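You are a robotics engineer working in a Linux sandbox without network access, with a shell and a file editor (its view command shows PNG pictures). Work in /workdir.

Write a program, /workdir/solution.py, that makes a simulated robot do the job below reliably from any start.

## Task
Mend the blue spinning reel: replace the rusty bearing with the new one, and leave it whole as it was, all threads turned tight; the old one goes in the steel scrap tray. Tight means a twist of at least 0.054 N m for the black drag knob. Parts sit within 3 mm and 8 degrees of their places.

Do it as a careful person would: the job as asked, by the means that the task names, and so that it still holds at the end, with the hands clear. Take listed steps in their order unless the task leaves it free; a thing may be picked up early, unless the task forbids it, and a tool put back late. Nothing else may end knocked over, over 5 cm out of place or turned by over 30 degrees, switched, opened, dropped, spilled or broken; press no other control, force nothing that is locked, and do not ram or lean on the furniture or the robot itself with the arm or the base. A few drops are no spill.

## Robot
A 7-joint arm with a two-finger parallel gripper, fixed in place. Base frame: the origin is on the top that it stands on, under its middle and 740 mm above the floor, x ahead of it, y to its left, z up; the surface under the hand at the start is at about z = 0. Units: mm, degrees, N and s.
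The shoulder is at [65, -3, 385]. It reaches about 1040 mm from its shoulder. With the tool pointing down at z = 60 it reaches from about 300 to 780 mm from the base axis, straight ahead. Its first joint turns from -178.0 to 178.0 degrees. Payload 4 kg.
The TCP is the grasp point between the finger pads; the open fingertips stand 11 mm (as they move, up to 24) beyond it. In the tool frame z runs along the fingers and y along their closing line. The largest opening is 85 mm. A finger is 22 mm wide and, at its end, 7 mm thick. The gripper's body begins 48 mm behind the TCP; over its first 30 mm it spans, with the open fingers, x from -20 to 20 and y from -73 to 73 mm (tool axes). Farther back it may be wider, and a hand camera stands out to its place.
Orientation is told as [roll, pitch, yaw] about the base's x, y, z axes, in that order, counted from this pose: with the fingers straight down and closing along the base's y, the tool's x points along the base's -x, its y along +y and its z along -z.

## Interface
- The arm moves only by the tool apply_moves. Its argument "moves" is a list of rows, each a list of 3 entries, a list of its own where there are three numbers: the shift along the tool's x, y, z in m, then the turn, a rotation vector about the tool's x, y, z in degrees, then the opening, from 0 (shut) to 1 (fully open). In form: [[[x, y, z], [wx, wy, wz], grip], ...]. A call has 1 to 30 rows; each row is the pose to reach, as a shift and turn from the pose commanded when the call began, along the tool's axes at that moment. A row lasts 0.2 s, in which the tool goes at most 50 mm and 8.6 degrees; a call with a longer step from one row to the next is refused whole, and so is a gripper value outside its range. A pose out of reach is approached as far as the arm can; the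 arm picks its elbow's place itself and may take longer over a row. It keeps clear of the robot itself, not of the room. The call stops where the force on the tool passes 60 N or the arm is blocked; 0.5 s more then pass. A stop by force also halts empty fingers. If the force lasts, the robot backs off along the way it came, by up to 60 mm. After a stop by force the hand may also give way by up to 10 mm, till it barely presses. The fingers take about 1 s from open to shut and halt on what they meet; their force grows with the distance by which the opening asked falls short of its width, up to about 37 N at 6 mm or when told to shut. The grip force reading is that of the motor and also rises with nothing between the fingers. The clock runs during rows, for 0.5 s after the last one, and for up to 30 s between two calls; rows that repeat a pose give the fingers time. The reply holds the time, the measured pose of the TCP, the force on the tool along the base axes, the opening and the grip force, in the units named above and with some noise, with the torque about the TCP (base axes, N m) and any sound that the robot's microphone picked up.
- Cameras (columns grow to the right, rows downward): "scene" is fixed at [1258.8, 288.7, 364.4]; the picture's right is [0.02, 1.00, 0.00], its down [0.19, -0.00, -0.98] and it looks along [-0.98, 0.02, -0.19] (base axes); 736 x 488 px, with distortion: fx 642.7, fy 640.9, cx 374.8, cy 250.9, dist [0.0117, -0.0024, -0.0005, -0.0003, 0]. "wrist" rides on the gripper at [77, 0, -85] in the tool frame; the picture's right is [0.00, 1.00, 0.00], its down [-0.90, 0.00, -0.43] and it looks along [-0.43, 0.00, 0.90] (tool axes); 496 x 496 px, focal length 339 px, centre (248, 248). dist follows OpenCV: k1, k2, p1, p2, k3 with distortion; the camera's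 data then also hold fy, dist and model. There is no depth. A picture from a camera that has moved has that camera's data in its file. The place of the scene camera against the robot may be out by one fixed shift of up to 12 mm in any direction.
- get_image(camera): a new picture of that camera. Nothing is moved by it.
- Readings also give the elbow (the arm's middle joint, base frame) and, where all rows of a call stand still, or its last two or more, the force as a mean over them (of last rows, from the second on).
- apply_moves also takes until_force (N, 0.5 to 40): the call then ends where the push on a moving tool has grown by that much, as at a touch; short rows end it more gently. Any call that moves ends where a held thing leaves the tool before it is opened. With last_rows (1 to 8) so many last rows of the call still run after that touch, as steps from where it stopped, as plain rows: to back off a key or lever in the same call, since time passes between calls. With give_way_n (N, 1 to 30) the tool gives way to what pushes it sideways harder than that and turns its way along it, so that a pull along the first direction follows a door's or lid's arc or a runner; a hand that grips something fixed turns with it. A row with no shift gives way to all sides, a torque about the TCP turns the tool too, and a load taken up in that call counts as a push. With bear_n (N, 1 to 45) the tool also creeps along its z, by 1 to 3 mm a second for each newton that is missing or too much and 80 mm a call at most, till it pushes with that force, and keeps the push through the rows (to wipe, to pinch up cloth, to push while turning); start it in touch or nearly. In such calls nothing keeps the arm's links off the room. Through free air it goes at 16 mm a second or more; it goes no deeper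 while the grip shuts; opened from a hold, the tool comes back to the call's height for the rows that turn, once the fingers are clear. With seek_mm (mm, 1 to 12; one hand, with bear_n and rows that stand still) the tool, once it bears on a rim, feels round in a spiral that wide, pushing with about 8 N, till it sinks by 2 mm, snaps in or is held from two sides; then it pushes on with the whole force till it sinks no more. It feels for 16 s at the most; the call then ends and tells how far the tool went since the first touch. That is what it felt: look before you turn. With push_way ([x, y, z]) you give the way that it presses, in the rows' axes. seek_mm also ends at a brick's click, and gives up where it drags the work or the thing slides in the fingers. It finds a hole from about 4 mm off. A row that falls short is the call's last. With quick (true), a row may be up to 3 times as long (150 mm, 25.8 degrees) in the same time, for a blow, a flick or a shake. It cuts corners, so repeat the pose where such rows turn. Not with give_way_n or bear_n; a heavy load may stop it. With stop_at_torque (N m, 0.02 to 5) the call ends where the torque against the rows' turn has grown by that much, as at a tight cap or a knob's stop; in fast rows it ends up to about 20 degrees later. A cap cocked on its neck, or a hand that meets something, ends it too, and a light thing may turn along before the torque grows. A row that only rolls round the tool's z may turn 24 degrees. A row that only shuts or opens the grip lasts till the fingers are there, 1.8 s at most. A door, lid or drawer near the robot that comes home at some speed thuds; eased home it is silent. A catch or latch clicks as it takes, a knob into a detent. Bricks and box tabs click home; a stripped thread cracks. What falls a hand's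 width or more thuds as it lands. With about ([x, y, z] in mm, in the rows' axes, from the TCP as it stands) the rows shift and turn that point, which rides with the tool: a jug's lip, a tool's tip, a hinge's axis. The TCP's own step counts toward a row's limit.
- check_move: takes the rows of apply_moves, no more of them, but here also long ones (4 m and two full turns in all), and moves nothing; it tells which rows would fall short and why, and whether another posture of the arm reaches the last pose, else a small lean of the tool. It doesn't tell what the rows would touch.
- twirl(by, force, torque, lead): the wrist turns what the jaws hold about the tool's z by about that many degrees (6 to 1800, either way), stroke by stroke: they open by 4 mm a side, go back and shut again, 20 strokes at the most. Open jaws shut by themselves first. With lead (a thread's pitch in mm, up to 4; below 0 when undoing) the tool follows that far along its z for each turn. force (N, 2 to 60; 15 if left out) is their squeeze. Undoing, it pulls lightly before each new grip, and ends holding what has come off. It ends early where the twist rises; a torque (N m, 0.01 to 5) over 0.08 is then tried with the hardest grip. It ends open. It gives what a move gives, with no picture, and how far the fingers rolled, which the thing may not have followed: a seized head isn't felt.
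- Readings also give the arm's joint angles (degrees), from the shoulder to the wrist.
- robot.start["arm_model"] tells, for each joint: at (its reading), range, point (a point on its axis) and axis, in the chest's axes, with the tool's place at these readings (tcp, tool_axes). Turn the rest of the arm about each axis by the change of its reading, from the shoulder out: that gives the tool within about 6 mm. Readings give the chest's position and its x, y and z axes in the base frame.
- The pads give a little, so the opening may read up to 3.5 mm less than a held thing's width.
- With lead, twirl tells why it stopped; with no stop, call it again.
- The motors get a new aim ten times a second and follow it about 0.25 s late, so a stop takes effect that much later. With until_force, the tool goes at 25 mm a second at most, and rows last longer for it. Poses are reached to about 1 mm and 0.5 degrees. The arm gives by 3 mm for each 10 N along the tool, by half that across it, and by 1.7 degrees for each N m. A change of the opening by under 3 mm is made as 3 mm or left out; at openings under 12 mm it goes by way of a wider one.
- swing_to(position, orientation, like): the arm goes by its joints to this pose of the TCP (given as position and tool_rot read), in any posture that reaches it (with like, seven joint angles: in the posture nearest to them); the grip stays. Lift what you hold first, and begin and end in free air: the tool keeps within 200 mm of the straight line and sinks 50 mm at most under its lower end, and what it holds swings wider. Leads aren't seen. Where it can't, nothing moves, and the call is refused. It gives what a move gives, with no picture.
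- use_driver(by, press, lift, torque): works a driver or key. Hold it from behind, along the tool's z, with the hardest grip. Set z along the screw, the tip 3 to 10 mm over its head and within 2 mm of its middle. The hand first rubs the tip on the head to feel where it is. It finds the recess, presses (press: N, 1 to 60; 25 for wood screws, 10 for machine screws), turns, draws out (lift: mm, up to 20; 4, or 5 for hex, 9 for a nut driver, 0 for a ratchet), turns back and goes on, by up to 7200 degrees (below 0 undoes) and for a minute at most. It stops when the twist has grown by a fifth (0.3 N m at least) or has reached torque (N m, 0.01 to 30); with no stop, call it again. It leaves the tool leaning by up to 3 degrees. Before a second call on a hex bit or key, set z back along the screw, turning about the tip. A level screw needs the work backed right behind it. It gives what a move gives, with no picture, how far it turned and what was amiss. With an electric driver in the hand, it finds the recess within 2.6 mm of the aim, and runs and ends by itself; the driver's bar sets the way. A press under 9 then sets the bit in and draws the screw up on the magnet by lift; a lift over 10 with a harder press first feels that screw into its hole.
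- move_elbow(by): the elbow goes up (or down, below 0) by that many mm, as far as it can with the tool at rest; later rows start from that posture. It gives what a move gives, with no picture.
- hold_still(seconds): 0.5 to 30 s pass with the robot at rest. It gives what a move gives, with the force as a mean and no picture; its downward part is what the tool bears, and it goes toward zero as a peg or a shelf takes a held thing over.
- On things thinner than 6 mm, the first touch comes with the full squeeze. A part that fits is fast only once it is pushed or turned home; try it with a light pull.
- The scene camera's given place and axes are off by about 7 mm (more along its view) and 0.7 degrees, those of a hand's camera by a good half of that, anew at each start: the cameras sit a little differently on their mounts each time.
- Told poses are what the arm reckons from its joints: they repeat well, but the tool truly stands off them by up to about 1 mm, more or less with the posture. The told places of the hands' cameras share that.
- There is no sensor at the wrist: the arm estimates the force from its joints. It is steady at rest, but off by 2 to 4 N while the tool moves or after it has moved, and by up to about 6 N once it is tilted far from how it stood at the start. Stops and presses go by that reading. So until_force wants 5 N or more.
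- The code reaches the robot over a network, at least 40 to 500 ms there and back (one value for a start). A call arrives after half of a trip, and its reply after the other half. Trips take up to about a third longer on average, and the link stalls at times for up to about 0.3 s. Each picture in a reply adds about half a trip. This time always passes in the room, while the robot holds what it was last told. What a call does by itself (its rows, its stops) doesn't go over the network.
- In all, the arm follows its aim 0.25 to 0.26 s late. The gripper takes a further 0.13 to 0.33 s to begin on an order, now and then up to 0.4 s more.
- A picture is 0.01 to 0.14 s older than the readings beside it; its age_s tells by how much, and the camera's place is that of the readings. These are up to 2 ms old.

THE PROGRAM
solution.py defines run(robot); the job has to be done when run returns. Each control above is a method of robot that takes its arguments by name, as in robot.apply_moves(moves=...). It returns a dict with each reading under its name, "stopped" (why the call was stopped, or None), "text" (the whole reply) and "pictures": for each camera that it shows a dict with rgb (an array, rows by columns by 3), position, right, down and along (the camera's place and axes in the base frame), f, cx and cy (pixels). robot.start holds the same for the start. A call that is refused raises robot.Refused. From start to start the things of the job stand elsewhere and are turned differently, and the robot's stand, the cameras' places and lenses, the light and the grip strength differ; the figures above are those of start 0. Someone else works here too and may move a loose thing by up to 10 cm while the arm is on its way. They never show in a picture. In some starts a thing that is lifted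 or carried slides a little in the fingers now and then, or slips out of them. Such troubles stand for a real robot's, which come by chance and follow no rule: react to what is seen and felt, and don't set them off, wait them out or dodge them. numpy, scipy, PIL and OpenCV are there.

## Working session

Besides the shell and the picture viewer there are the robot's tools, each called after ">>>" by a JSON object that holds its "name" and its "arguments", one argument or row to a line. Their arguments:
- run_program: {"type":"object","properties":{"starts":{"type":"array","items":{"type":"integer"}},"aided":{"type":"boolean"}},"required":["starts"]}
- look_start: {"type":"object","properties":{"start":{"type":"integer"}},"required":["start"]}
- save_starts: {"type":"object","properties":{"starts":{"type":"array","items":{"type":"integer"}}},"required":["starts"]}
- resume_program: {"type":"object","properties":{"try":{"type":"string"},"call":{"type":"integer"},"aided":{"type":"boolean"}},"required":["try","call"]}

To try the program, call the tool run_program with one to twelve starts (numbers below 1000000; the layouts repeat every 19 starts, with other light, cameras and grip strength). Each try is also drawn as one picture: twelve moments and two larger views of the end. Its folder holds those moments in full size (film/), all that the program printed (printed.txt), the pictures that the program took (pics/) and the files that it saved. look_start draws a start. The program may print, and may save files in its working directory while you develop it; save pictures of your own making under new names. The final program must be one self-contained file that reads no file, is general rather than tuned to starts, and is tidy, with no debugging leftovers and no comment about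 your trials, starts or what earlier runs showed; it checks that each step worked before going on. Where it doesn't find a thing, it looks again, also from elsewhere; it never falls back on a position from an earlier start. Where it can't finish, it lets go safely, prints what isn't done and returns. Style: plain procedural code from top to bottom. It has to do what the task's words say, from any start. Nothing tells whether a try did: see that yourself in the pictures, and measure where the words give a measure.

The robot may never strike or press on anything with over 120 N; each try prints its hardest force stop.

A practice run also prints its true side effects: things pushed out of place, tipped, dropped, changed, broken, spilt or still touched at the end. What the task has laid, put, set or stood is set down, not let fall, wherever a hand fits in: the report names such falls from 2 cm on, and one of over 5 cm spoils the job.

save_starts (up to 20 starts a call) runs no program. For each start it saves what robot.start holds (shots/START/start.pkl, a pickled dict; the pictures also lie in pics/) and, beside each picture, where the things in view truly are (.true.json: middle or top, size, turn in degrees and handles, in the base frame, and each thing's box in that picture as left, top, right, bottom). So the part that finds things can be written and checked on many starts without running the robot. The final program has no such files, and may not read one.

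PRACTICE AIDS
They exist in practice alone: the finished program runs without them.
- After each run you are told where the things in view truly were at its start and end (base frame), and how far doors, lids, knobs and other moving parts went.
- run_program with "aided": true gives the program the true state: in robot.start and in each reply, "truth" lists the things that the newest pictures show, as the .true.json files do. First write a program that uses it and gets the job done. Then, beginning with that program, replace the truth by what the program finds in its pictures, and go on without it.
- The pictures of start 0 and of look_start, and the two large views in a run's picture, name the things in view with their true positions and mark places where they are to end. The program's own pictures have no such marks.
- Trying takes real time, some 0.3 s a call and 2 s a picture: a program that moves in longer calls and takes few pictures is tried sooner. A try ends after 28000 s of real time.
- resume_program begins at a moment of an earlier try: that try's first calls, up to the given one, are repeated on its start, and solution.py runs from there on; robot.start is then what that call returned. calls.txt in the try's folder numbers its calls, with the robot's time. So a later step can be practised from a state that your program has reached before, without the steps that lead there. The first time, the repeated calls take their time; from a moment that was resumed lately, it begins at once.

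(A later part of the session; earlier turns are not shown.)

```bash
cd /workdir && cat src/e_task.py; cat src/dev.py
```

```text
# ---------------------------------------------------------------- handling parts

def close_on(name, underside, width=None, square=True):
    """Shut the fingers on a part whose underside is at a height, and check that they hold it."""
    width = PARTS[name]["width"] if width is None else width
    found = set_grip(0)
    if abs(found - width) > (2.5 if square else 4.0):
        set_grip(max(found + 12, PARTS[name]["opening"]))
        raise Setback(f"the fingers closed to {found} mm and missed the {name}")
    S.held = SimpleNamespace(name=name, width=found, drop=S.position[2] - underside, square=square,
                             lean=S.lean, slide=0.0, bite=3.0, hold=PARTS[name]["hold"], offset=np.zeros(3))
    S.places.pop(name, None)
    S.turned[name] = S.turned.get(name, 0.0) - S.yaw


def let_go():
    name, width = S.held.name, S.held.width
    S.held = None
    S.turned[name] += S.yaw
    S.parked_at[name] = S.yaw
    set_grip(max(width + 11, PARTS[name]["opening"] - 4))


def lower(position, early, late):
    """Come down along the fingers to a touch that is due between early mm before and late mm past a position."""
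    way = hand_axes(S.yaw, S.lean)[:, 2]
    for _ in range(3):
        if feel((position - S.aim) @ way - early, 8.0) < 1:
            break
    else:
        return False
    for _ in range(3):
        if feel((position - S.aim) @ way + late, 5.5, 1.5) == 0 or (position - S.position) @ way < 1.5:
            break
    return True


def reach_down(position):
    """Bring the open fingers down along their axis to a position; tells whether nothing was in the way."""
    way = hand_axes(S.yaw, S.lean)[:, 2]
    return any(feel((position - S.aim) @ way, 7.0) < 2 for _ in range(2))


def plan_grip(name, lie):
    """A hand pose to take a loose part; it is a square one, if there is room for that."""
    part = PARTS[name]
    hold, width, opening = part["hold"], part["width"], part["opening"]
    all_round = np.arange(0, 360, 10)
    if not lie.tilt:
        if name == "drag knob":
            choices = [fin_direction(lie.pictures[-1], lie.face) + np.array([0, 180])]
        else:                                                # as it was set down, so that it goes back as it was
            choices = [[S.parked_at[name]], all_round] if name in S.parked_at else [all_round]
        for yaws in choices:
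            pose = choose_pose(lie.face + (hold - part["face"]) * UP, width, opening, yaws, skip=(name,))
            if pose and pose.room > 3:
                return SimpleNamespace(**vars(pose), hold=hold, width=width, opening=opening, square=True)
    if name == "drag knob":                                  # by its rim, since the fin is badly placed
        hold, width, opening = 3.5, 35.0, 47.0
    pose = choose_pose(lie.face + (hold - part["face"]) * lie.axes[:, 2], width, opening,
                       (lie.toward, lie.toward + 180) if lie.tilt else all_round, range(-35, 36, 5), (3, 1.5),
                       (0, -3, 3, -6, 6), (name,), (lambda yaw: slope_along(lie, yaw)) if lie.tilt else None)
    if pose is None:
        raise Setback(f"there is no room to grip the {name}")
    return SimpleNamespace(**vars(pose), hold=hold, width=width, opening=opening, square=False)


def slope_along(lie, yaw):
    """The lean of a hand at a yaw that stands square to a part's face."""
    return lie.tilt * np.cos(np.radians(yaw - lie.toward))


def pick_up(name):
    """Find a loose part and take hold of it; it may not sit square in the fingers."""
    part = PARTS[name]
    lie = find_part(name)
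    if lie is None:
        raise GiveUp(f"the {name} was not found")
    grip = plan_grip(name, lie)
    dbg("grasp", name, grip)  #D
    way = hand_axes(grip.yaw, grip.lean)[:, 2]
    to_grip = (grip.hold - part["face"]) * lie.axes[:, 2] + grip.offset
    travel_over(lie.face + to_grip, grip.yaw, grip.lean)
    set_grip(grip.opening + 6)
    move(lie.face + to_grip - 55 * way)

    picture = snap()
    _, face = fit_face([picture], name, lie.face, 5, axes=lie.axes)
    if not is_part([picture, lie.pictures[-1]], name, face, lie.axes):
        raise Setback(f"the {name} is no longer where it was")
    if name == "drag knob" and grip.square:
        move(S.aim, S.yaw + wrap(fin_direction(picture, face) - S.yaw, 180))
    set_grip(grip.opening)
    move(face + to_grip - 35 * way)
    if not reach_down(face + to_grip):
        S.tray_is_stale = True
        raise Setback(f"the fingers met something beside the {name}")
    close_on(name, face[2] - part["face"], grip.width, grip.square)
    vars(S.held).update(lean=grip.lean - slope_along(lie, grip.yaw), slide=grip.slide, bite=grip.bite, hold=grip.hold)
    move(S.aim - 25 * way, step=8)


def free_spot():
    """A place on the board for the held part, near the shaft and apart from other things, with a hand pose."""
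    held, part = S.held, PARTS[S.held.name]
    offsets = grid(220, 10).reshape(-1, 2)
    spots = at_height(S.board, BOARD_TOP) + offsets @ (heading(S.board[2]), heading(S.board[2] + 90))
    spots = spots[outside(spots, placed(box(BOARD_HALF), S.board)) < -part["radius"] - 6]
    cost = np.linalg.norm(spots[:, :2] - S.reel[:2], axis=1)
    tray = [] if S.tray is None else [placed((*box(TRAY_HALF), TRAY_TOP), S.tray)]
    gaps = [(shape, 48 if held.name == "spool" or shape[6] > 50 else 30) for shape in tray + part_shapes() + S.blocked]
    gaps += [(shape, 14 if held.square else 60) for shape in reel_shapes()] + [(placed(STAND, S.reel), 14)]
    for shape, wanted in gaps:
        gap = outside(spots, shape) - part["radius"]
        cost += 5 * np.maximum(wanted - gap, 0) + 1e4 * (gap < 8)
    cost += 60 * (outside(spots, placed(LEAFLET_SHAPES[0], S.reel)) < 75)
    yaws, leans = S.yaw + np.arange(-180, 180, 15), (0,) if held.square else range(-25, 26, 5)
    best = None
    for index in np.argsort(cost)[:150]:
        if cost[index] > 1e4 or (best and cost[index] > best[0]):
            break
        pose = choose_pose(spots[index] + part["hold"] * UP, part["width"], part["opening"], yaws)
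        if pose is None or pose.room < 6:                    # it could not be picked up squarely from there
            continue
        point = spots[index] + held.hold * UP
        if not held.square:
            point += 2 * UP
            pose = choose_pose(point, held.width, held.width + 14, yaws, leans, (held.bite,), (held.slide,),
                               lean_wanted=lambda yaw: held.lean)
        if pose and (not best or cost[index] + 3 * pose.cost < best[0]):
            best = (cost[index] + 3 * pose.cost, spots[index], point + pose.offset, pose)
    if best is None:
        raise GiveUp(f"there is no room on the board for the {held.name}")
    return best[1:]


def put_down():
    """Set the held part down on a free place of the board."""
    name, radius = S.held.name, PARTS[S.held.name]["radius"]
    for _ in range(6):
        spot, position, pose = free_spot()
        dbg("spot", name, spot, pose)  #D
        travel_over(position + 30 * heading(pose.yaw) * (name == "spool"), pose.yaw, pose.lean)
        picture = snap()
        colours, seen, points = flat_view(picture, spot, radius + 20, 1.0)
        seen &= (outside(points, (*spot[:2], 0, 0, 0, radius + 14)) < 0) & ~hidden(picture, points, obstacles())
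        seen &= (outside(points, placed(box(BOARD_HALF), S.board)) < -7) & (outside(points, placed(STAND, S.reel)) > 8)
        taken = (tint(colours, "mat") < 0.2) & seen & (colours.min(axis=-1) > 0)
        dbg("  taken", taken.sum(), seen.sum())  #D
        if taken.sum() < 50:
            way = hand_axes(pose.yaw, pose.lean)[:, 2]
            travel_over(position, pose.yaw, pose.lean)
            move(position - 55 * way, step=25)
            if lower(position, 7 if S.held.square else 12, 8):
                let_go()
                S.places[name] = S.last_seen[name] = spot
                withdraw()
                return
        S.blocked.append((*spot[:2], 0, 0, 0, radius + 10, 60))
        S.tray_is_stale = True
    raise Setback(f"no free place was found for the {name}")


def fetch(name):
    """Pick a loose part up so that it sits square in the fingers, by way of a free place if need be."""
    for _ in range(4):
        pick_up(name)
        if S.held.square:
            return
        put_down()
    raise Setback(f"the {name} could not be gripped squarely")


def grip_position():
    """Where the TCP stands to grip the top part on the shaft."""
    part = PARTS[top_part()]
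    return at_height(S.reel, part["seat"] + S.rise + part["hold"] - 3 + tip_reach(part["width"]))


def grip_top_part(yaw):
    """Bring the open fingers down round the top part on the shaft, and shut them."""
    name, position = top_part(), grip_position()
    travel_over(position, yaw, 0.0)
    set_grip(PARTS[name]["opening"])
    move(at_height(position, max(position[2] + 14, SHAFT_TOP + 32)))
    if not reach_down(position):
        raise Setback(f"the fingers met something beside the {name}")
    close_on(name, PARTS[name]["seat"] + S.rise)


def lift_off_shaft():
    """Draw the held part up off the shaft; tells whether it came."""
    for _ in range(3):
        if feel(S.aim[2] - S.held.drop - SHAFT_TOP - 6, 7.0) < 1:
            S.stack.pop()
            S.rise = 0.0
            return True
    return False


def turn_strokes():
    """The yaws between which the hand turns the knob, half a turn apart."""
    middle = bearing_of(at_height(S.reel, 0) - S.shoulder) + 180
    return middle - 90, middle + 90


def grip_fin():
    """Look at the knob on the shaft and take hold of its fin."""
    low, high = turn_strokes()
    picture = find_shaft(S.yaw if low <= S.yaw <= high else low + 90)
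    fin = fin_direction(picture, top_face())
    grip_top_part(low + (fin - low) % 180)


def regrip_fin(yaw):
    """Open wider than the fin is long, turn the empty hand by half a turn to yaw, and grip again."""
    S.held = None
    set_grip(46)
    raise_elbow()
    if glide(grip_position(), yaw, 0.0, turn=13):
        raise Setback("the hand met something while it turned back")
    close_on("drag knob", PARTS["drag knob"]["seat"] + S.rise)


def turn_knob(yaw, turn, press=0.0, **options):
    """Turn the held knob about the shaft to a yaw, following its thread; tells whether it was stopped."""
    start, z = S.yaw, S.position[2] - press
    shaft = S.aim + S.aim_axes @ S.held.offset
    yaws = np.linspace(start, yaw, int(np.ceil(abs(yaw - start) / turn)) + 2)[1:]
    way = [[*at_height(shaft - hand_axes(a) @ S.held.offset, z + THREAD_PITCH * (a - start) / 360), a, 0.0] for a in yaws]
    stopped = follow(np.array(way), **options)
    S.rise = float(np.clip(S.rise + THREAD_PITCH * (S.yaw - start) / 360, 0, THREAD_LENGTH))
    return stopped


def knob_is_free():
    """Pull lightly: a knob that is on its thread holds the hand back."""
    before = S.position[2]
    glide(at_height(S.aim, before + 2.6))
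    dbg("pull", S.position[2] - before, S.reply["contact_force"], S.rise)  #D
    return S.position[2] - before > 0.8


def unscrew_knob():
    grip_fin()
    low, high = turn_strokes()
    for _ in range(20):
        if turn_knob(high, 13):
            raise Setback("the drag knob does not turn")
        if S.rise > THREAD_LENGTH - 1 and knob_is_free() and lift_off_shaft():
            return
        regrip_fin(low)
    raise GiveUp("the drag knob does not come off")


def take_off(name):
    """Take the top part off the shaft, and hold it."""
    if name == "drag knob":
        unscrew_knob()
        return
    find_shaft(working_yaw())
    grip_top_part(working_yaw())
    if not lift_off_shaft():
        raise Setback(f"the {name} does not come off the shaft")


def bring_over_shaft(name, yaw):
    """Hold a part just over the tip of the shaft, with its bore in line."""
    for patience in (1.5, 2.5, 6.0):
        fetch(name)
        offset = offset_in_hand(find_shaft(yaw()))
        if offset is not None and np.linalg.norm(offset) < patience:
            position = at_height(S.reel - offset, SHAFT_TOP + S.held.drop + 7)
            move(at_height(position, S.aim[2]))
            move(position, step=15)
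            S.held.offset = S.aim_axes.T @ offset
            return
        S.held.square = False
        put_down()
    raise Setback(f"the {name} does not sit square in the fingers")


def put_on(name):
    """Slide a loose part down the shaft to its seat, and let go of it."""
    def yaw():
        as_it_was = unwound(at_height(S.reel, 0), -S.turned[name])
        return as_it_was if name == "spool" and abs(wrist_angle(at_height(S.reel, 0), as_it_was)) < 140 else working_yaw()

    bring_over_shaft(name, yaw)
    S.stack.append(name)
    seated = PARTS[name]["seat"] + S.held.drop
    feel(16, 5.5, 1.5)
    for _ in range(3):
        if S.position[2] < SHAFT_TOP + S.held.drop - 5:
            feel(S.position[2] - seated - 3, 6.0)
            feel(min(9, S.position[2] - seated + 5), 5.5, 1.5)
        if S.position[2] < seated + 2.5:
            break
        if not send([(S.aim, S.aim_axes)] * 3, bear_n=8, seek_mm=5):
            take_in(S.reply, as_aim=True)
            S.aim[2] -= 0.3 * S.reply["contact_force"][2]
            glide(at_height(S.aim, S.position[2]))
    dbg("seated", name, S.position[2] - seated)  #D
    if S.position[2] > seated + 8 and lift_off_shaft():
        raise Setback(f"the {name} does not go down the shaft")
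    let_go()
    withdraw()


def is_tight(slack):
    """Turn on by single degrees: a knob that is home answers with a twist well over the slack reading."""
    for _ in range(3):
        twist = take_in(S.robot.hold_still(seconds=0.5))["torque"][2] - max(slack, 0.0)
        dbg("twist", S.yaw, twist, slack, S.reply["width"], S.rise)  #D
        if twist > TIGHT_TWIST:
            print(f"The drag knob is tight: {twist:.2f} N m.")
            return True
        glide(S.aim, S.yaw - 1.5, turn=0.75)
    return False


def start_knob():
    """Set the knob on the shaft and turn it till its thread has caught."""
    low, high = turn_strokes()
    bring_over_shaft("drag knob", lambda: high + 15)
    if feel(13, 5.5, 1.0) == 0:
        raise Setback("the drag knob did not meet the shaft")
    dbg("knob touch", S.position[2] - S.held.drop)  #D
    S.stack.append("drag knob")
    S.rise = THREAD_LENGTH
    turn_knob(low - 15, 7.5, press=1.5)
    if knob_is_free() and lift_off_shaft():
        raise Setback("the thread of the drag knob did not catch")


def tighten_knob():
    if not S.held:
        grip_fin()
    low, high = turn_strokes()
    slack = S.reply["torque"][2]
    for _ in range(18):
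        if S.yaw < low + 1:
            regrip_fin(S.yaw + 180)
            slack = S.reply["torque"][2]
        if turn_knob(low, 13 if S.rise > 1.2 else 4, stop_at_torque=TIGHT_TWIST) and is_tight(slack):
            S.rise = 0.0
            let_go()
            withdraw()
            return
    if knob_is_free():
        lift_off_shaft()
    raise Setback("the drag knob does not come tight")


def put_in_tray():
    """Set the held rusty bearing down on the floor of the tray."""
    held = S.held
    find_tray()
    poses = []
    for u, v in itertools.product((0, -12, 12), (0, -9, 9)):
        point = at_height(placed((u, v, 0), S.tray), TRAY_FLOOR + 7)
        pose = choose_pose(point, held.width, held.width + 11, S.yaw + np.arange(-180, 180, 15), range(-30, 31, 5),
                           (held.bite,), (held.slide,), lean_wanted=lambda yaw: held.lean)
        if pose:
            poses.append((pose.cost + 0.3 * np.hypot(u, v), point + pose.offset - 2.5 * UP, pose))
    if not poses:
        raise Setback("there is no room for the hand over the scrap tray")
    _, position, pose = min(poses, key=lambda option: option[0])
    dbg("tray pose", position, pose)  #D
    travel_over(position, pose.yaw, pose.lean)
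    move(position - 75 * hand_axes(pose.yaw, pose.lean)[:, 2], step=25)
    score, tray = fit_tray(snap(), S.tray, 30)
    dbg("tray near", score, tray)  #D
    if score < 0.4 or np.linalg.norm(tray[:2] - S.tray[:2]) > 14 or not lower(position, 9, 14):
        raise Setback("the scrap tray is no longer where it was")
    let_go()
    S.last_seen[held.name] = at_height(S.position, TRAY_FLOOR)
    withdraw()


# ---------------------------------------------------------------- the steps of the job

def survey():
    find_board()
    calibrate_camera()
    find_tray()
    if find_part("new bearing") is None:
        raise GiveUp("the new bearing was not found")


def look_on_shaft(name):
    """See whether a part is on the shaft and how far over its seat, and keep both; tells whether it is."""
    S.stack = [other for other in S.stack if other != name]
    rise = height_on_shaft(name, top_part())
    S.stack += [name] * (rise is not None)
    S.rise = max(0.0, rise or 0.0)
    return rise is not None


def remove(name):
    """Take a part off the reel and park it."""
    if name in S.stack:
        take_off(name)
    if S.held:
        put_down()
    elif find_part(name) is None:
        raise GiveUp(f"the {name} is lost")


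def scrap(name):
    """Bring the rusty bearing into the tray, and see that it lies there."""
    if name in S.stack:
        take_off(name)
    if not S.held:
        pick_up(name)
    put_in_tray()
    check_scrap(name)


def check_scrap(name):
    if find_part(name) is None:
        raise GiveUp(f"the {name} is lost")
    find_tray()
    if outside(S.places[name], placed(box(TRAY_HALF), S.tray)) > -5:
        raise Setback(f"the {name} lies outside the scrap tray")


def fit(name):
    """Put a part on the shaft, and see that it is on its seat."""
    if S.held:
        put_down()
    if name not in S.stack:
        put_on(name)
    if not look_on_shaft(name):
        raise Setback(f"the {name} is not on the shaft")
    if S.rise > 2.5:
        take_off(name)
        raise Setback(f"the {name} was not on its seat")
    S.rise = 0.0


def screw_on(name):
    """Put the knob on, turn it tight, and see that it is down on the spool."""
    if S.held:
        put_down()
    if name not in S.stack:
        start_knob()
    tighten_knob()
    if not look_on_shaft(name):
        raise Setback("the drag knob is not on the shaft")
    if S.rise > 2.5:
        unscrew_knob()
        raise Setback("the drag knob was tight but not down on the spool")


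def attempt(step, *parts):
    """Do a step; after a setback, draw back and begin it anew."""
    for _ in range(7):
        try:
            if S.lost:
                look_on_shaft(S.lost)
                S.lost = None
            if S.tray_is_stale and not S.held:
                S.tray_is_stale, S.blocked = False, []
                find_tray()
            step(*parts)
            return
        except Setback as setback:
            print(f"{setback}; trying again")
            draw_back()
    raise GiveUp("too many attempts failed")


def draw_back():
    """Go up and away; the knob is let go of if it is on its thread."""
    try:
        if S.held and S.held.name in S.stack:
            let_go()
        elif not S.held and S.reply["width"] < 20:
            set_grip(30)
        withdraw()
    except Setback as setback:
        print(setback)


def leave():
    """Set down what is still in the hand, and take the hand clear of everything."""
    for _ in range(3):
        try:
            draw_back()
            if S.held:
                put_down()
            move(within_reach(at_height(S.aim, max(S.aim[2], 330))), lean=0.0)
            return
        except (Setback, GiveUp, S.robot.Refused) as reason:
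            print(reason)
    if S.held:
        feel(S.aim[2], 6.0)
        let_go()
        draw_back()


def run(robot):
    model = robot.start["arm_model"]
    joints = np.array(model["point"]) + robot.start["chest position"]
    S.__dict__.clear()
    S.__dict__.update(
        robot=robot, grip=1.0, held=None, yaw=0.0, camera_error=np.zeros(6),
        shoulder=at_height(joints[0], joints[1][2]),
        links=np.linalg.norm(np.diff([*joints[1::2], robot.start["position"]], axis=0), axis=1),
        board=None, reel=None, tray=None, tray_is_stale=False, blocked=[], places={}, last_seen={}, turned={},
        parked_at={}, stack=["rusty bearing", "click gear", "spool", "drag knob"], rise=0.0, lost=None)
    take_in(robot.start, as_aim=True)
    S.yaw = bearing_of(S.position - S.shoulder) + 180 + model["at"][6]
    take_in(robot.start, as_aim=True)

    steps = [("find the reel, the tray and the new bearing", survey),
             ("take off the drag knob", remove, "drag knob"),
             ("take off the spool", remove, "spool"),
             ("take off the click gear", remove, "click gear"),
             ("put the rusty bearing in the scrap tray", scrap, "rusty bearing"),
             ("fit the new bearing", fit, "new bearing"),
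             ("fit the click gear", fit, "click gear"),
             ("fit the spool", fit, "spool"),
             ("screw the drag knob tight", screw_on, "drag knob")]
    for index, (words, step, *parts) in enumerate(steps):
        dbg("=====", words)  #D
        try:
            attempt(step, *parts)
        except (GiveUp, robot.Refused) as reason:
            print(f"Stopped: {reason}. Not done: {'; '.join(step[0] for step in steps[index:])}.")
            break
    else:
        print("The reel is mended.")
    leave()

# ======== development wrapper
import pickle as _pk, time as _tm, traceback as _tb
np.set_printoptions(suppress=True, precision=2, linewidth=220)
_LOG = open('log.txt', 'w'); _N = [0]; _T0 = _tm.time(); _T = {}
def _f(x):
    if isinstance(x, (float, np.floating)): return '%.2f' % x
    if isinstance(x, SimpleNamespace): return ' '.join(f'{k}={_f(v)}' for k, v in vars(x).items())
    return str(x)
import builtins as _b
def dbg(*a): _b.print(*[_f(x) for x in a], file=_LOG, flush=True)
def print(*a): dbg('PRINT', *a); _b.print(*a)
def keep(p):
    _N[0] += 1
    d = {k: v for k, v in p.items() if k not in ('rgb', 'clear')}
    d.update(rgb=cv2.imencode('.png', p['rgb'])[1], clear=cv2.imencode('.png', p['clear'])[1], tcp=S.position, axes=S.axes, held=vars(S.held) if S.held else None, truth=_T.get('t'), reel=None if S.reel is None else S.reel.copy(), board=S.board, tray=S.tray, places=dict(S.places))
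    _pk.dump(d, open('p%03d.pkl' % _N[0], 'wb'))
    dbg('PIC', _N[0], ' | '.join('%s %s t%s y%s' % (t['name'].split()[-1] if 'bear' not in t['name'] and 'spool' not in t['name'] else t['name'].split()[0], t['centre'], t['tilt'], t['yaw']) for t in _T.get('t') or [] if 'centre' in t and not t['name'].startswith(('reel s', 'spinning'))).replace('.0', ''))
class _Wrap:
    def __init__(s, r): s.r = r; s.start = r.start; s.Refused = r.Refused
    def __getattr__(s, n):
        def call(**k):
            try: r = getattr(s.r, n)(**k)
            except s.r.Refused as e: dbg('REFUSED', n, e); raise
            _T['t'] = r.get('truth')
            if n != 'get_image':
                o = {a: b for a, b in k.items() if a != 'moves'}
                dbg('   .', n[:5], len(k.get('moves', [])), o or '', r['time'], '(%d)' % (_tm.time() - _T0), r['position'], r['tool_rot'], 'F', r['contact_force'], 'Tz', r['torque'][2], 'w', r['width'], 'j', [round(r['joint angles'][i]) for i in (0, 2, 6)])
                std = ('time','position','tool_rot','contact_force','torque','width','grip_force','joint angles','elbow','chest','joints allow','mean force')
                ex = [l for l in r['text'].split('\n') if not l.startswith(std)]
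                if ex: dbg('     >>', ' | '.join(ex).replace("the force on the tool changed by as much as was asked; the commanded pose now lies on the row's line, as far along as the tool got", 'touch')[:300])
            return r
        return call
_run = run
def run(robot):
    t = _tm.process_time(); t1 = _tm.time()
    try: _run(_Wrap(robot))
    except Exception: dbg(_tb.format_exc()); raise
    finally: dbg('CPU', _tm.process_time() - t, 'wall', _tm.time() - t1)
```

```bash
cd /workdir && grep -n -A32 "^def choose_pose" src_v015/c_motion.py; grep -h "^seated\|^knob touch" runs/015_start*/log.txt | sort | awk '{printf "%s; ", $0}'; echo; grep -h "^tray pose" runs/015_start*/log.txt; cat t5.py; cat pl.py; cat ed.py
```

```text
97:def choose_pose(point, width, opening, yaws, leans=(0,), bites=(3,), slides=(0,), skip=(), lean_wanted=None):
98-    """The best clear hand pose with point between the pads, bite deep and slide off their middle."""
99-    tip = tip_reach(width)
100-    points, shapes = hand_points(opening, tip), obstacles(skip)
101-    options = []
102-    for yaw, lean, bite, slide in itertools.product(yaws, leans, bites, slides):
103-        turn = abs(unwound(point, yaw) - S.yaw)
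104-        off = 0.7 * abs(lean - lean_wanted(yaw)) if lean_wanted else abs(lean) + 30 * (lean != 0)
105-        if abs(wrist_angle(point, yaw)) < 145:
106-            options.append((off + 3 * abs(slide) + 8 * (3 - bite) + 0.04 * turn, yaw, lean, bite, slide))
107-    best, best_cost = None, np.inf
108-    for cost, yaw, lean, bite, slide in sorted(options):
109-        if cost >= best_cost:
110-            break
111-        axes = hand_axes(yaw, lean)
112-        offset = -axes @ (slide, 0, tip - bite)
113-        if not (reachable(point + offset, axes) and reachable(over(point + offset, axes), axes)):
114-            continue
115-        room = clearance(point + offset, axes, points, shapes)
116-        cost += 2 * max(0, 15 - room) + 8 * max(0, 5 - room)
117-        if room > 0 and cost < best_cost:
118-            best_cost = cost
119-            best = SimpleNamespace(offset=offset, yaw=yaw, lean=lean, slide=slide, bite=bite, room=room, cost=cost)
120-    return best
121-
122-
123-# ---------------------------------------------------------------- moving
124-
125-def take_in(reply, as_aim=False):
126-    """Keep a reply's readings; after a stop, the pose that it tells is the commanded one."""
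127-    S.reply = reply
128-    S.position = np.array(reply["position"], float)
129-    S.axes = Rotation.from_euler("xyz", reply["tool_rot"], degrees=True).as_matrix() @ hand_axes(0)
knob touch 173.80; knob touch 174.00; knob touch 174.10; knob touch 174.10; knob touch 174.10; knob touch 174.30; knob touch 174.40; knob touch 174.40; knob touch 176.60; seated click gear -0.10; seated click gear -0.10; seated click gear -0.10; seated click gear -0.20; seated click gear -0.20; seated click gear -0.40; seated click gear 0.10; seated click gear 0.10; seated click gear 0.10; seated click gear 0.30; seated new bearing -0.10; seated new bearing -1.00; seated new bearing -1.70; seated new bearing 0.10; seated new bearing 0.20; seated new bearing 0.40; seated new bearing 0.40; seated new bearing 0.40; seated new bearing 0.50; seated new bearing 0.50; seated new bearing 0.60; seated spool -0.10; seated spool -0.10; seated spool -0.10; seated spool -0.20; seated spool -0.30; seated spool -0.80; seated spool 0.00; seated spool 0.00; seated spool 0.00; seated spool 0.10; 
tray pose [283.04 432.33  43.89] offset=[ 0.    0.   21.39] yaw=196.00 lean=0 slide=0.00 bite=3.00 room=9.75 cost=13.49
tray pose [355.62 341.07  43.9 ] offset=[ 0.   0.  21.4] yaw=239.00 lean=0 slide=0.00 bite=3.00 room=8.99 cost=13.22
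tray pose [698.46 204.21  43.89] offset=[ 0.    0.   21.39] yaw=225.00 lean=0 slide=0.00 bite=3.00 room=9.04 cost=15.52
tray pose [697.7  240.67  43.9 ] offset=[ 0.   0.  21.4] yaw=164.00 lean=0 slide=0.00 bite=3.00 room=9.80 cost=11.59
tray pose [281.74 479.57  43.9 ] offset=[ 0.   0.  21.4] yaw=240.00 lean=0 slide=0.00 bite=3.00 room=10.50 cost=10.20
tray pose [712.69 191.95  43.9 ] offset=[ 0.   0.  21.4] yaw=181.00 lean=0 slide=0.00 bite=3.00 room=7.41 cost=16.98
tray pose [672.42 228.5   43.89] offset=[ 0.    0.   21.39] yaw=136.00 lean=0 slide=0.00 bite=3.00 room=9.46 cost=11.08
tray pose [ 660.74 -145.57   43.9 ] offset=[ 0.   0.  21.4] yaw=90.00 lean=0 slide=0.00 bite=3.00 room=10.50 cost=9.00
tray pose [700.17 287.73  43.9 ] offset=[ 0.   0.  21.4] yaw=195.00 lean=0 slide=0.00 bite=3.00 room=9.65 cost=13.09
tray pose [708.93 206.35  43.89] offset=[ 0.    0.   21.39] yaw=90.00 lean=0 slide=0.00 bite=3.00 room=8.79 cost=14.22
tray pose [340.84 344.01  43.9 ] offset=[ 0.   0.  21.4] yaw=270.00 lean=0 slide=0.00 bite=3.00 room=10.50 cost=9.00
import pickle, json, time, sys, glob
exec(''.join(open(f).read() for f in sorted(glob.glob('src/[a-e]_*.py'))))
def dbg(*a): pass
np.set_printoptions(suppress=True, precision=0, linewidth=160)
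def setup(s):
    t = {}
    for c in ['scene', 'wrist']:
        for x in json.load(open(f'shots/{s}/pics/000_{c}.true.json'))['things']: t[x['name']] = x
    st = pickle.load(open(f'shots/{s}/start.pkl', 'rb'))
    model = st['arm_model']; joints = np.array(model['point']) + st['chest position']
    k = t['black drag knob']; reel = np.array([*k['centre'][:2], k['yaw']], float)
    T = t['scrap']
    S.__dict__.clear()
    S.__dict__.update(held=None, shoulder=at_height(joints[0], joints[1][2]), links=np.linalg.norm(np.diff([*joints[1::2], st["position"]], axis=0), axis=1), reel=reel, board=np.array(placed((-10, -15, 0), reel)),
        tray=np.array([*T['top'][:2], T['yaw']], float), blocked=[], places={}, parked_at={}, yaw=0., stack=[], rise=0)
    return t
def P(p): return None if p is None else 'y%d l%d s%d b%s r%.0f' % (wrap(p.yaw - S.reel[2]), p.lean, p.slide, p.bite, p.room)
def uv(p): return '(%d,%d)' % ((p[:2] - S.reel[:2]) @ heading(S.reel[2])[:2], (p[:2] - S.reel[:2]) @ heading(S.reel[2] + 90)[:2])
def hold(name, **k):
    S.held = SimpleNamespace(name=name, width=PARTS[name]['width'], square=True, lean=0, slide=0, bite=3, hold=PARTS[name]['hold']); vars(S.held).update(k)
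if __name__ == '__main__':
  for s in [int(a) for a in sys.argv[1:]] or range(19):
    t = setup(s); t0 = time.time(); b = t['new bearing']
    c = np.array(b['centre'], float); tilt = b['tilt']
    S.places['new bearing'] = c - 4.5 * UP
    out = ['%2d' % s, 'reach %d' % np.linalg.norm(S.reel[:2] - S.shoulder[:2]), 'wrist %d' % wrist_angle(at_height(S.reel, 0), working_yaw())]
    for name in ('drag knob', 'spool', 'click gear'):
        S.yaw = working_yaw() if name != 'drag knob' else turn_strokes()[1]
        hold(name); spot, pos, pose = free_spot(); S.places[name] = spot; S.parked_at[name] = pose.yaw
        out.append(name[-4:] + uv(spot) + P(pose))
    hold('rusty bearing'); poses = []
    for u, v in itertools.product((0, -12, 12), (0, -9, 9)):
        point = at_height(placed((u, v, 0), S.tray), TRAY_FLOOR + 7)
        pose = choose_pose(point, 20, 31, S.yaw + np.arange(-180, 180, 15), range(-30, 31, 5), lean_wanted=lambda yaw: 0)
        if pose: poses.append((pose.cost + 0.3 * np.hypot(u, v), pose))
    out.append('tray' + uv(S.tray) + str(P(min(poses, key=lambda o: o[0])[1]) if poses else None))
    S.held = None
    toward = 0
    if tilt > 5:
        d = c[:2] - S.board[:2]; toward = min([S.board[2] + 90 * i for i in range(4)], key=lambda a: -(d @ heading(a)[:2] - BOARD_HALF[int(round((a - S.board[2]) / 90)) % 2]))
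    ax = tilted(tilt if tilt > 5 else 0, toward)
    face = c + 4.5 * ax[:, 2]
    if tilt <= 5: face[2] = 23 if c[2] > 12 else 9
    lie = SimpleNamespace(face=face, tilt=tilt if tilt > 5 else 0, toward=toward, axes=ax)
    try:
        g = plan_grip('new bearing', lie); out.append('NEW' + uv(c) + 'z%d ' % c[2] + P(g) + (' sq' if g.square else ' NONSQ'))
        del S.places['new bearing']
        if not g.square:
            S.yaw = g.yaw; hold('new bearing', square=False, lean=g.lean - slope_along(lie, g.yaw), slide=g.slide, bite=g.bite)
            spot, pos, pose = free_spot(); out.append('-> ' + uv(spot) + P(pose) + ' held lean %d' % S.held.lean)
    except (Setback, GiveUp) as e: out.append('NEW' + uv(c) + repr(e))
    print(' | '.join(out), '%.1fs' % (time.time() - t0))
import pickle,glob,re
exec(''.join(open(f).read() for f in sorted(glob.glob('src/[a-e]_*.py'))))
np.set_printoptions(suppress=True, precision=2, linewidth=200)
def dbg(*a): pass
def keep(p): pass
def load(run,n):
    d=pickle.load(open(f'runs/{run}/p{n:03d}.pkl','rb'))
    d['rgb']=cv2.imdecode(d['rgb'],1); d['clear']=cv2.imdecode(d['clear'],0)
    return d
def tr(d,key):
    for t in d['truth'] or []:
        if key in t['name'] and 'centre' in t: return t
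def state(d):
    S.reel=d['reel']; S.board=d['board']; S.tray=d['tray']; S.places=d['places']; S.blocked=[]
def show(ims,name,nc=6):
    h=max(i.shape[0] for i in ims);w=max(i.shape[1] for i in ims); nr=(len(ims)+nc-1)//nc
    M=np.zeros((nr*h,nc*w,3),np.uint8)
    for k,i in enumerate(ims): M[k//nc*h:k//nc*h+i.shape[0],k%nc*w:k%nc*w+i.shape[1]]=np.clip(i,0,255)
    cv2.imwrite(name,M[...,::-1])
def sub(path, old, new, count=1):
    s = open(path).read()
    assert old in s, (path, old[:60])
    open(path, 'w').write(s.replace(old, new) if count == 0 else s.replace(old, new, count))
def cut(path, first, last, new):
    s = open(path).read()
    i = s.index(first); j = s.index(last, i)
    open(path, 'w').write(s[:i] + new + s[j:])
A, B, C, D, E = 'src/a_head.py', 'src/b_vision.py', 'src/c_motion.py', 'src/d_look.py', 'src/e_task.py'
```

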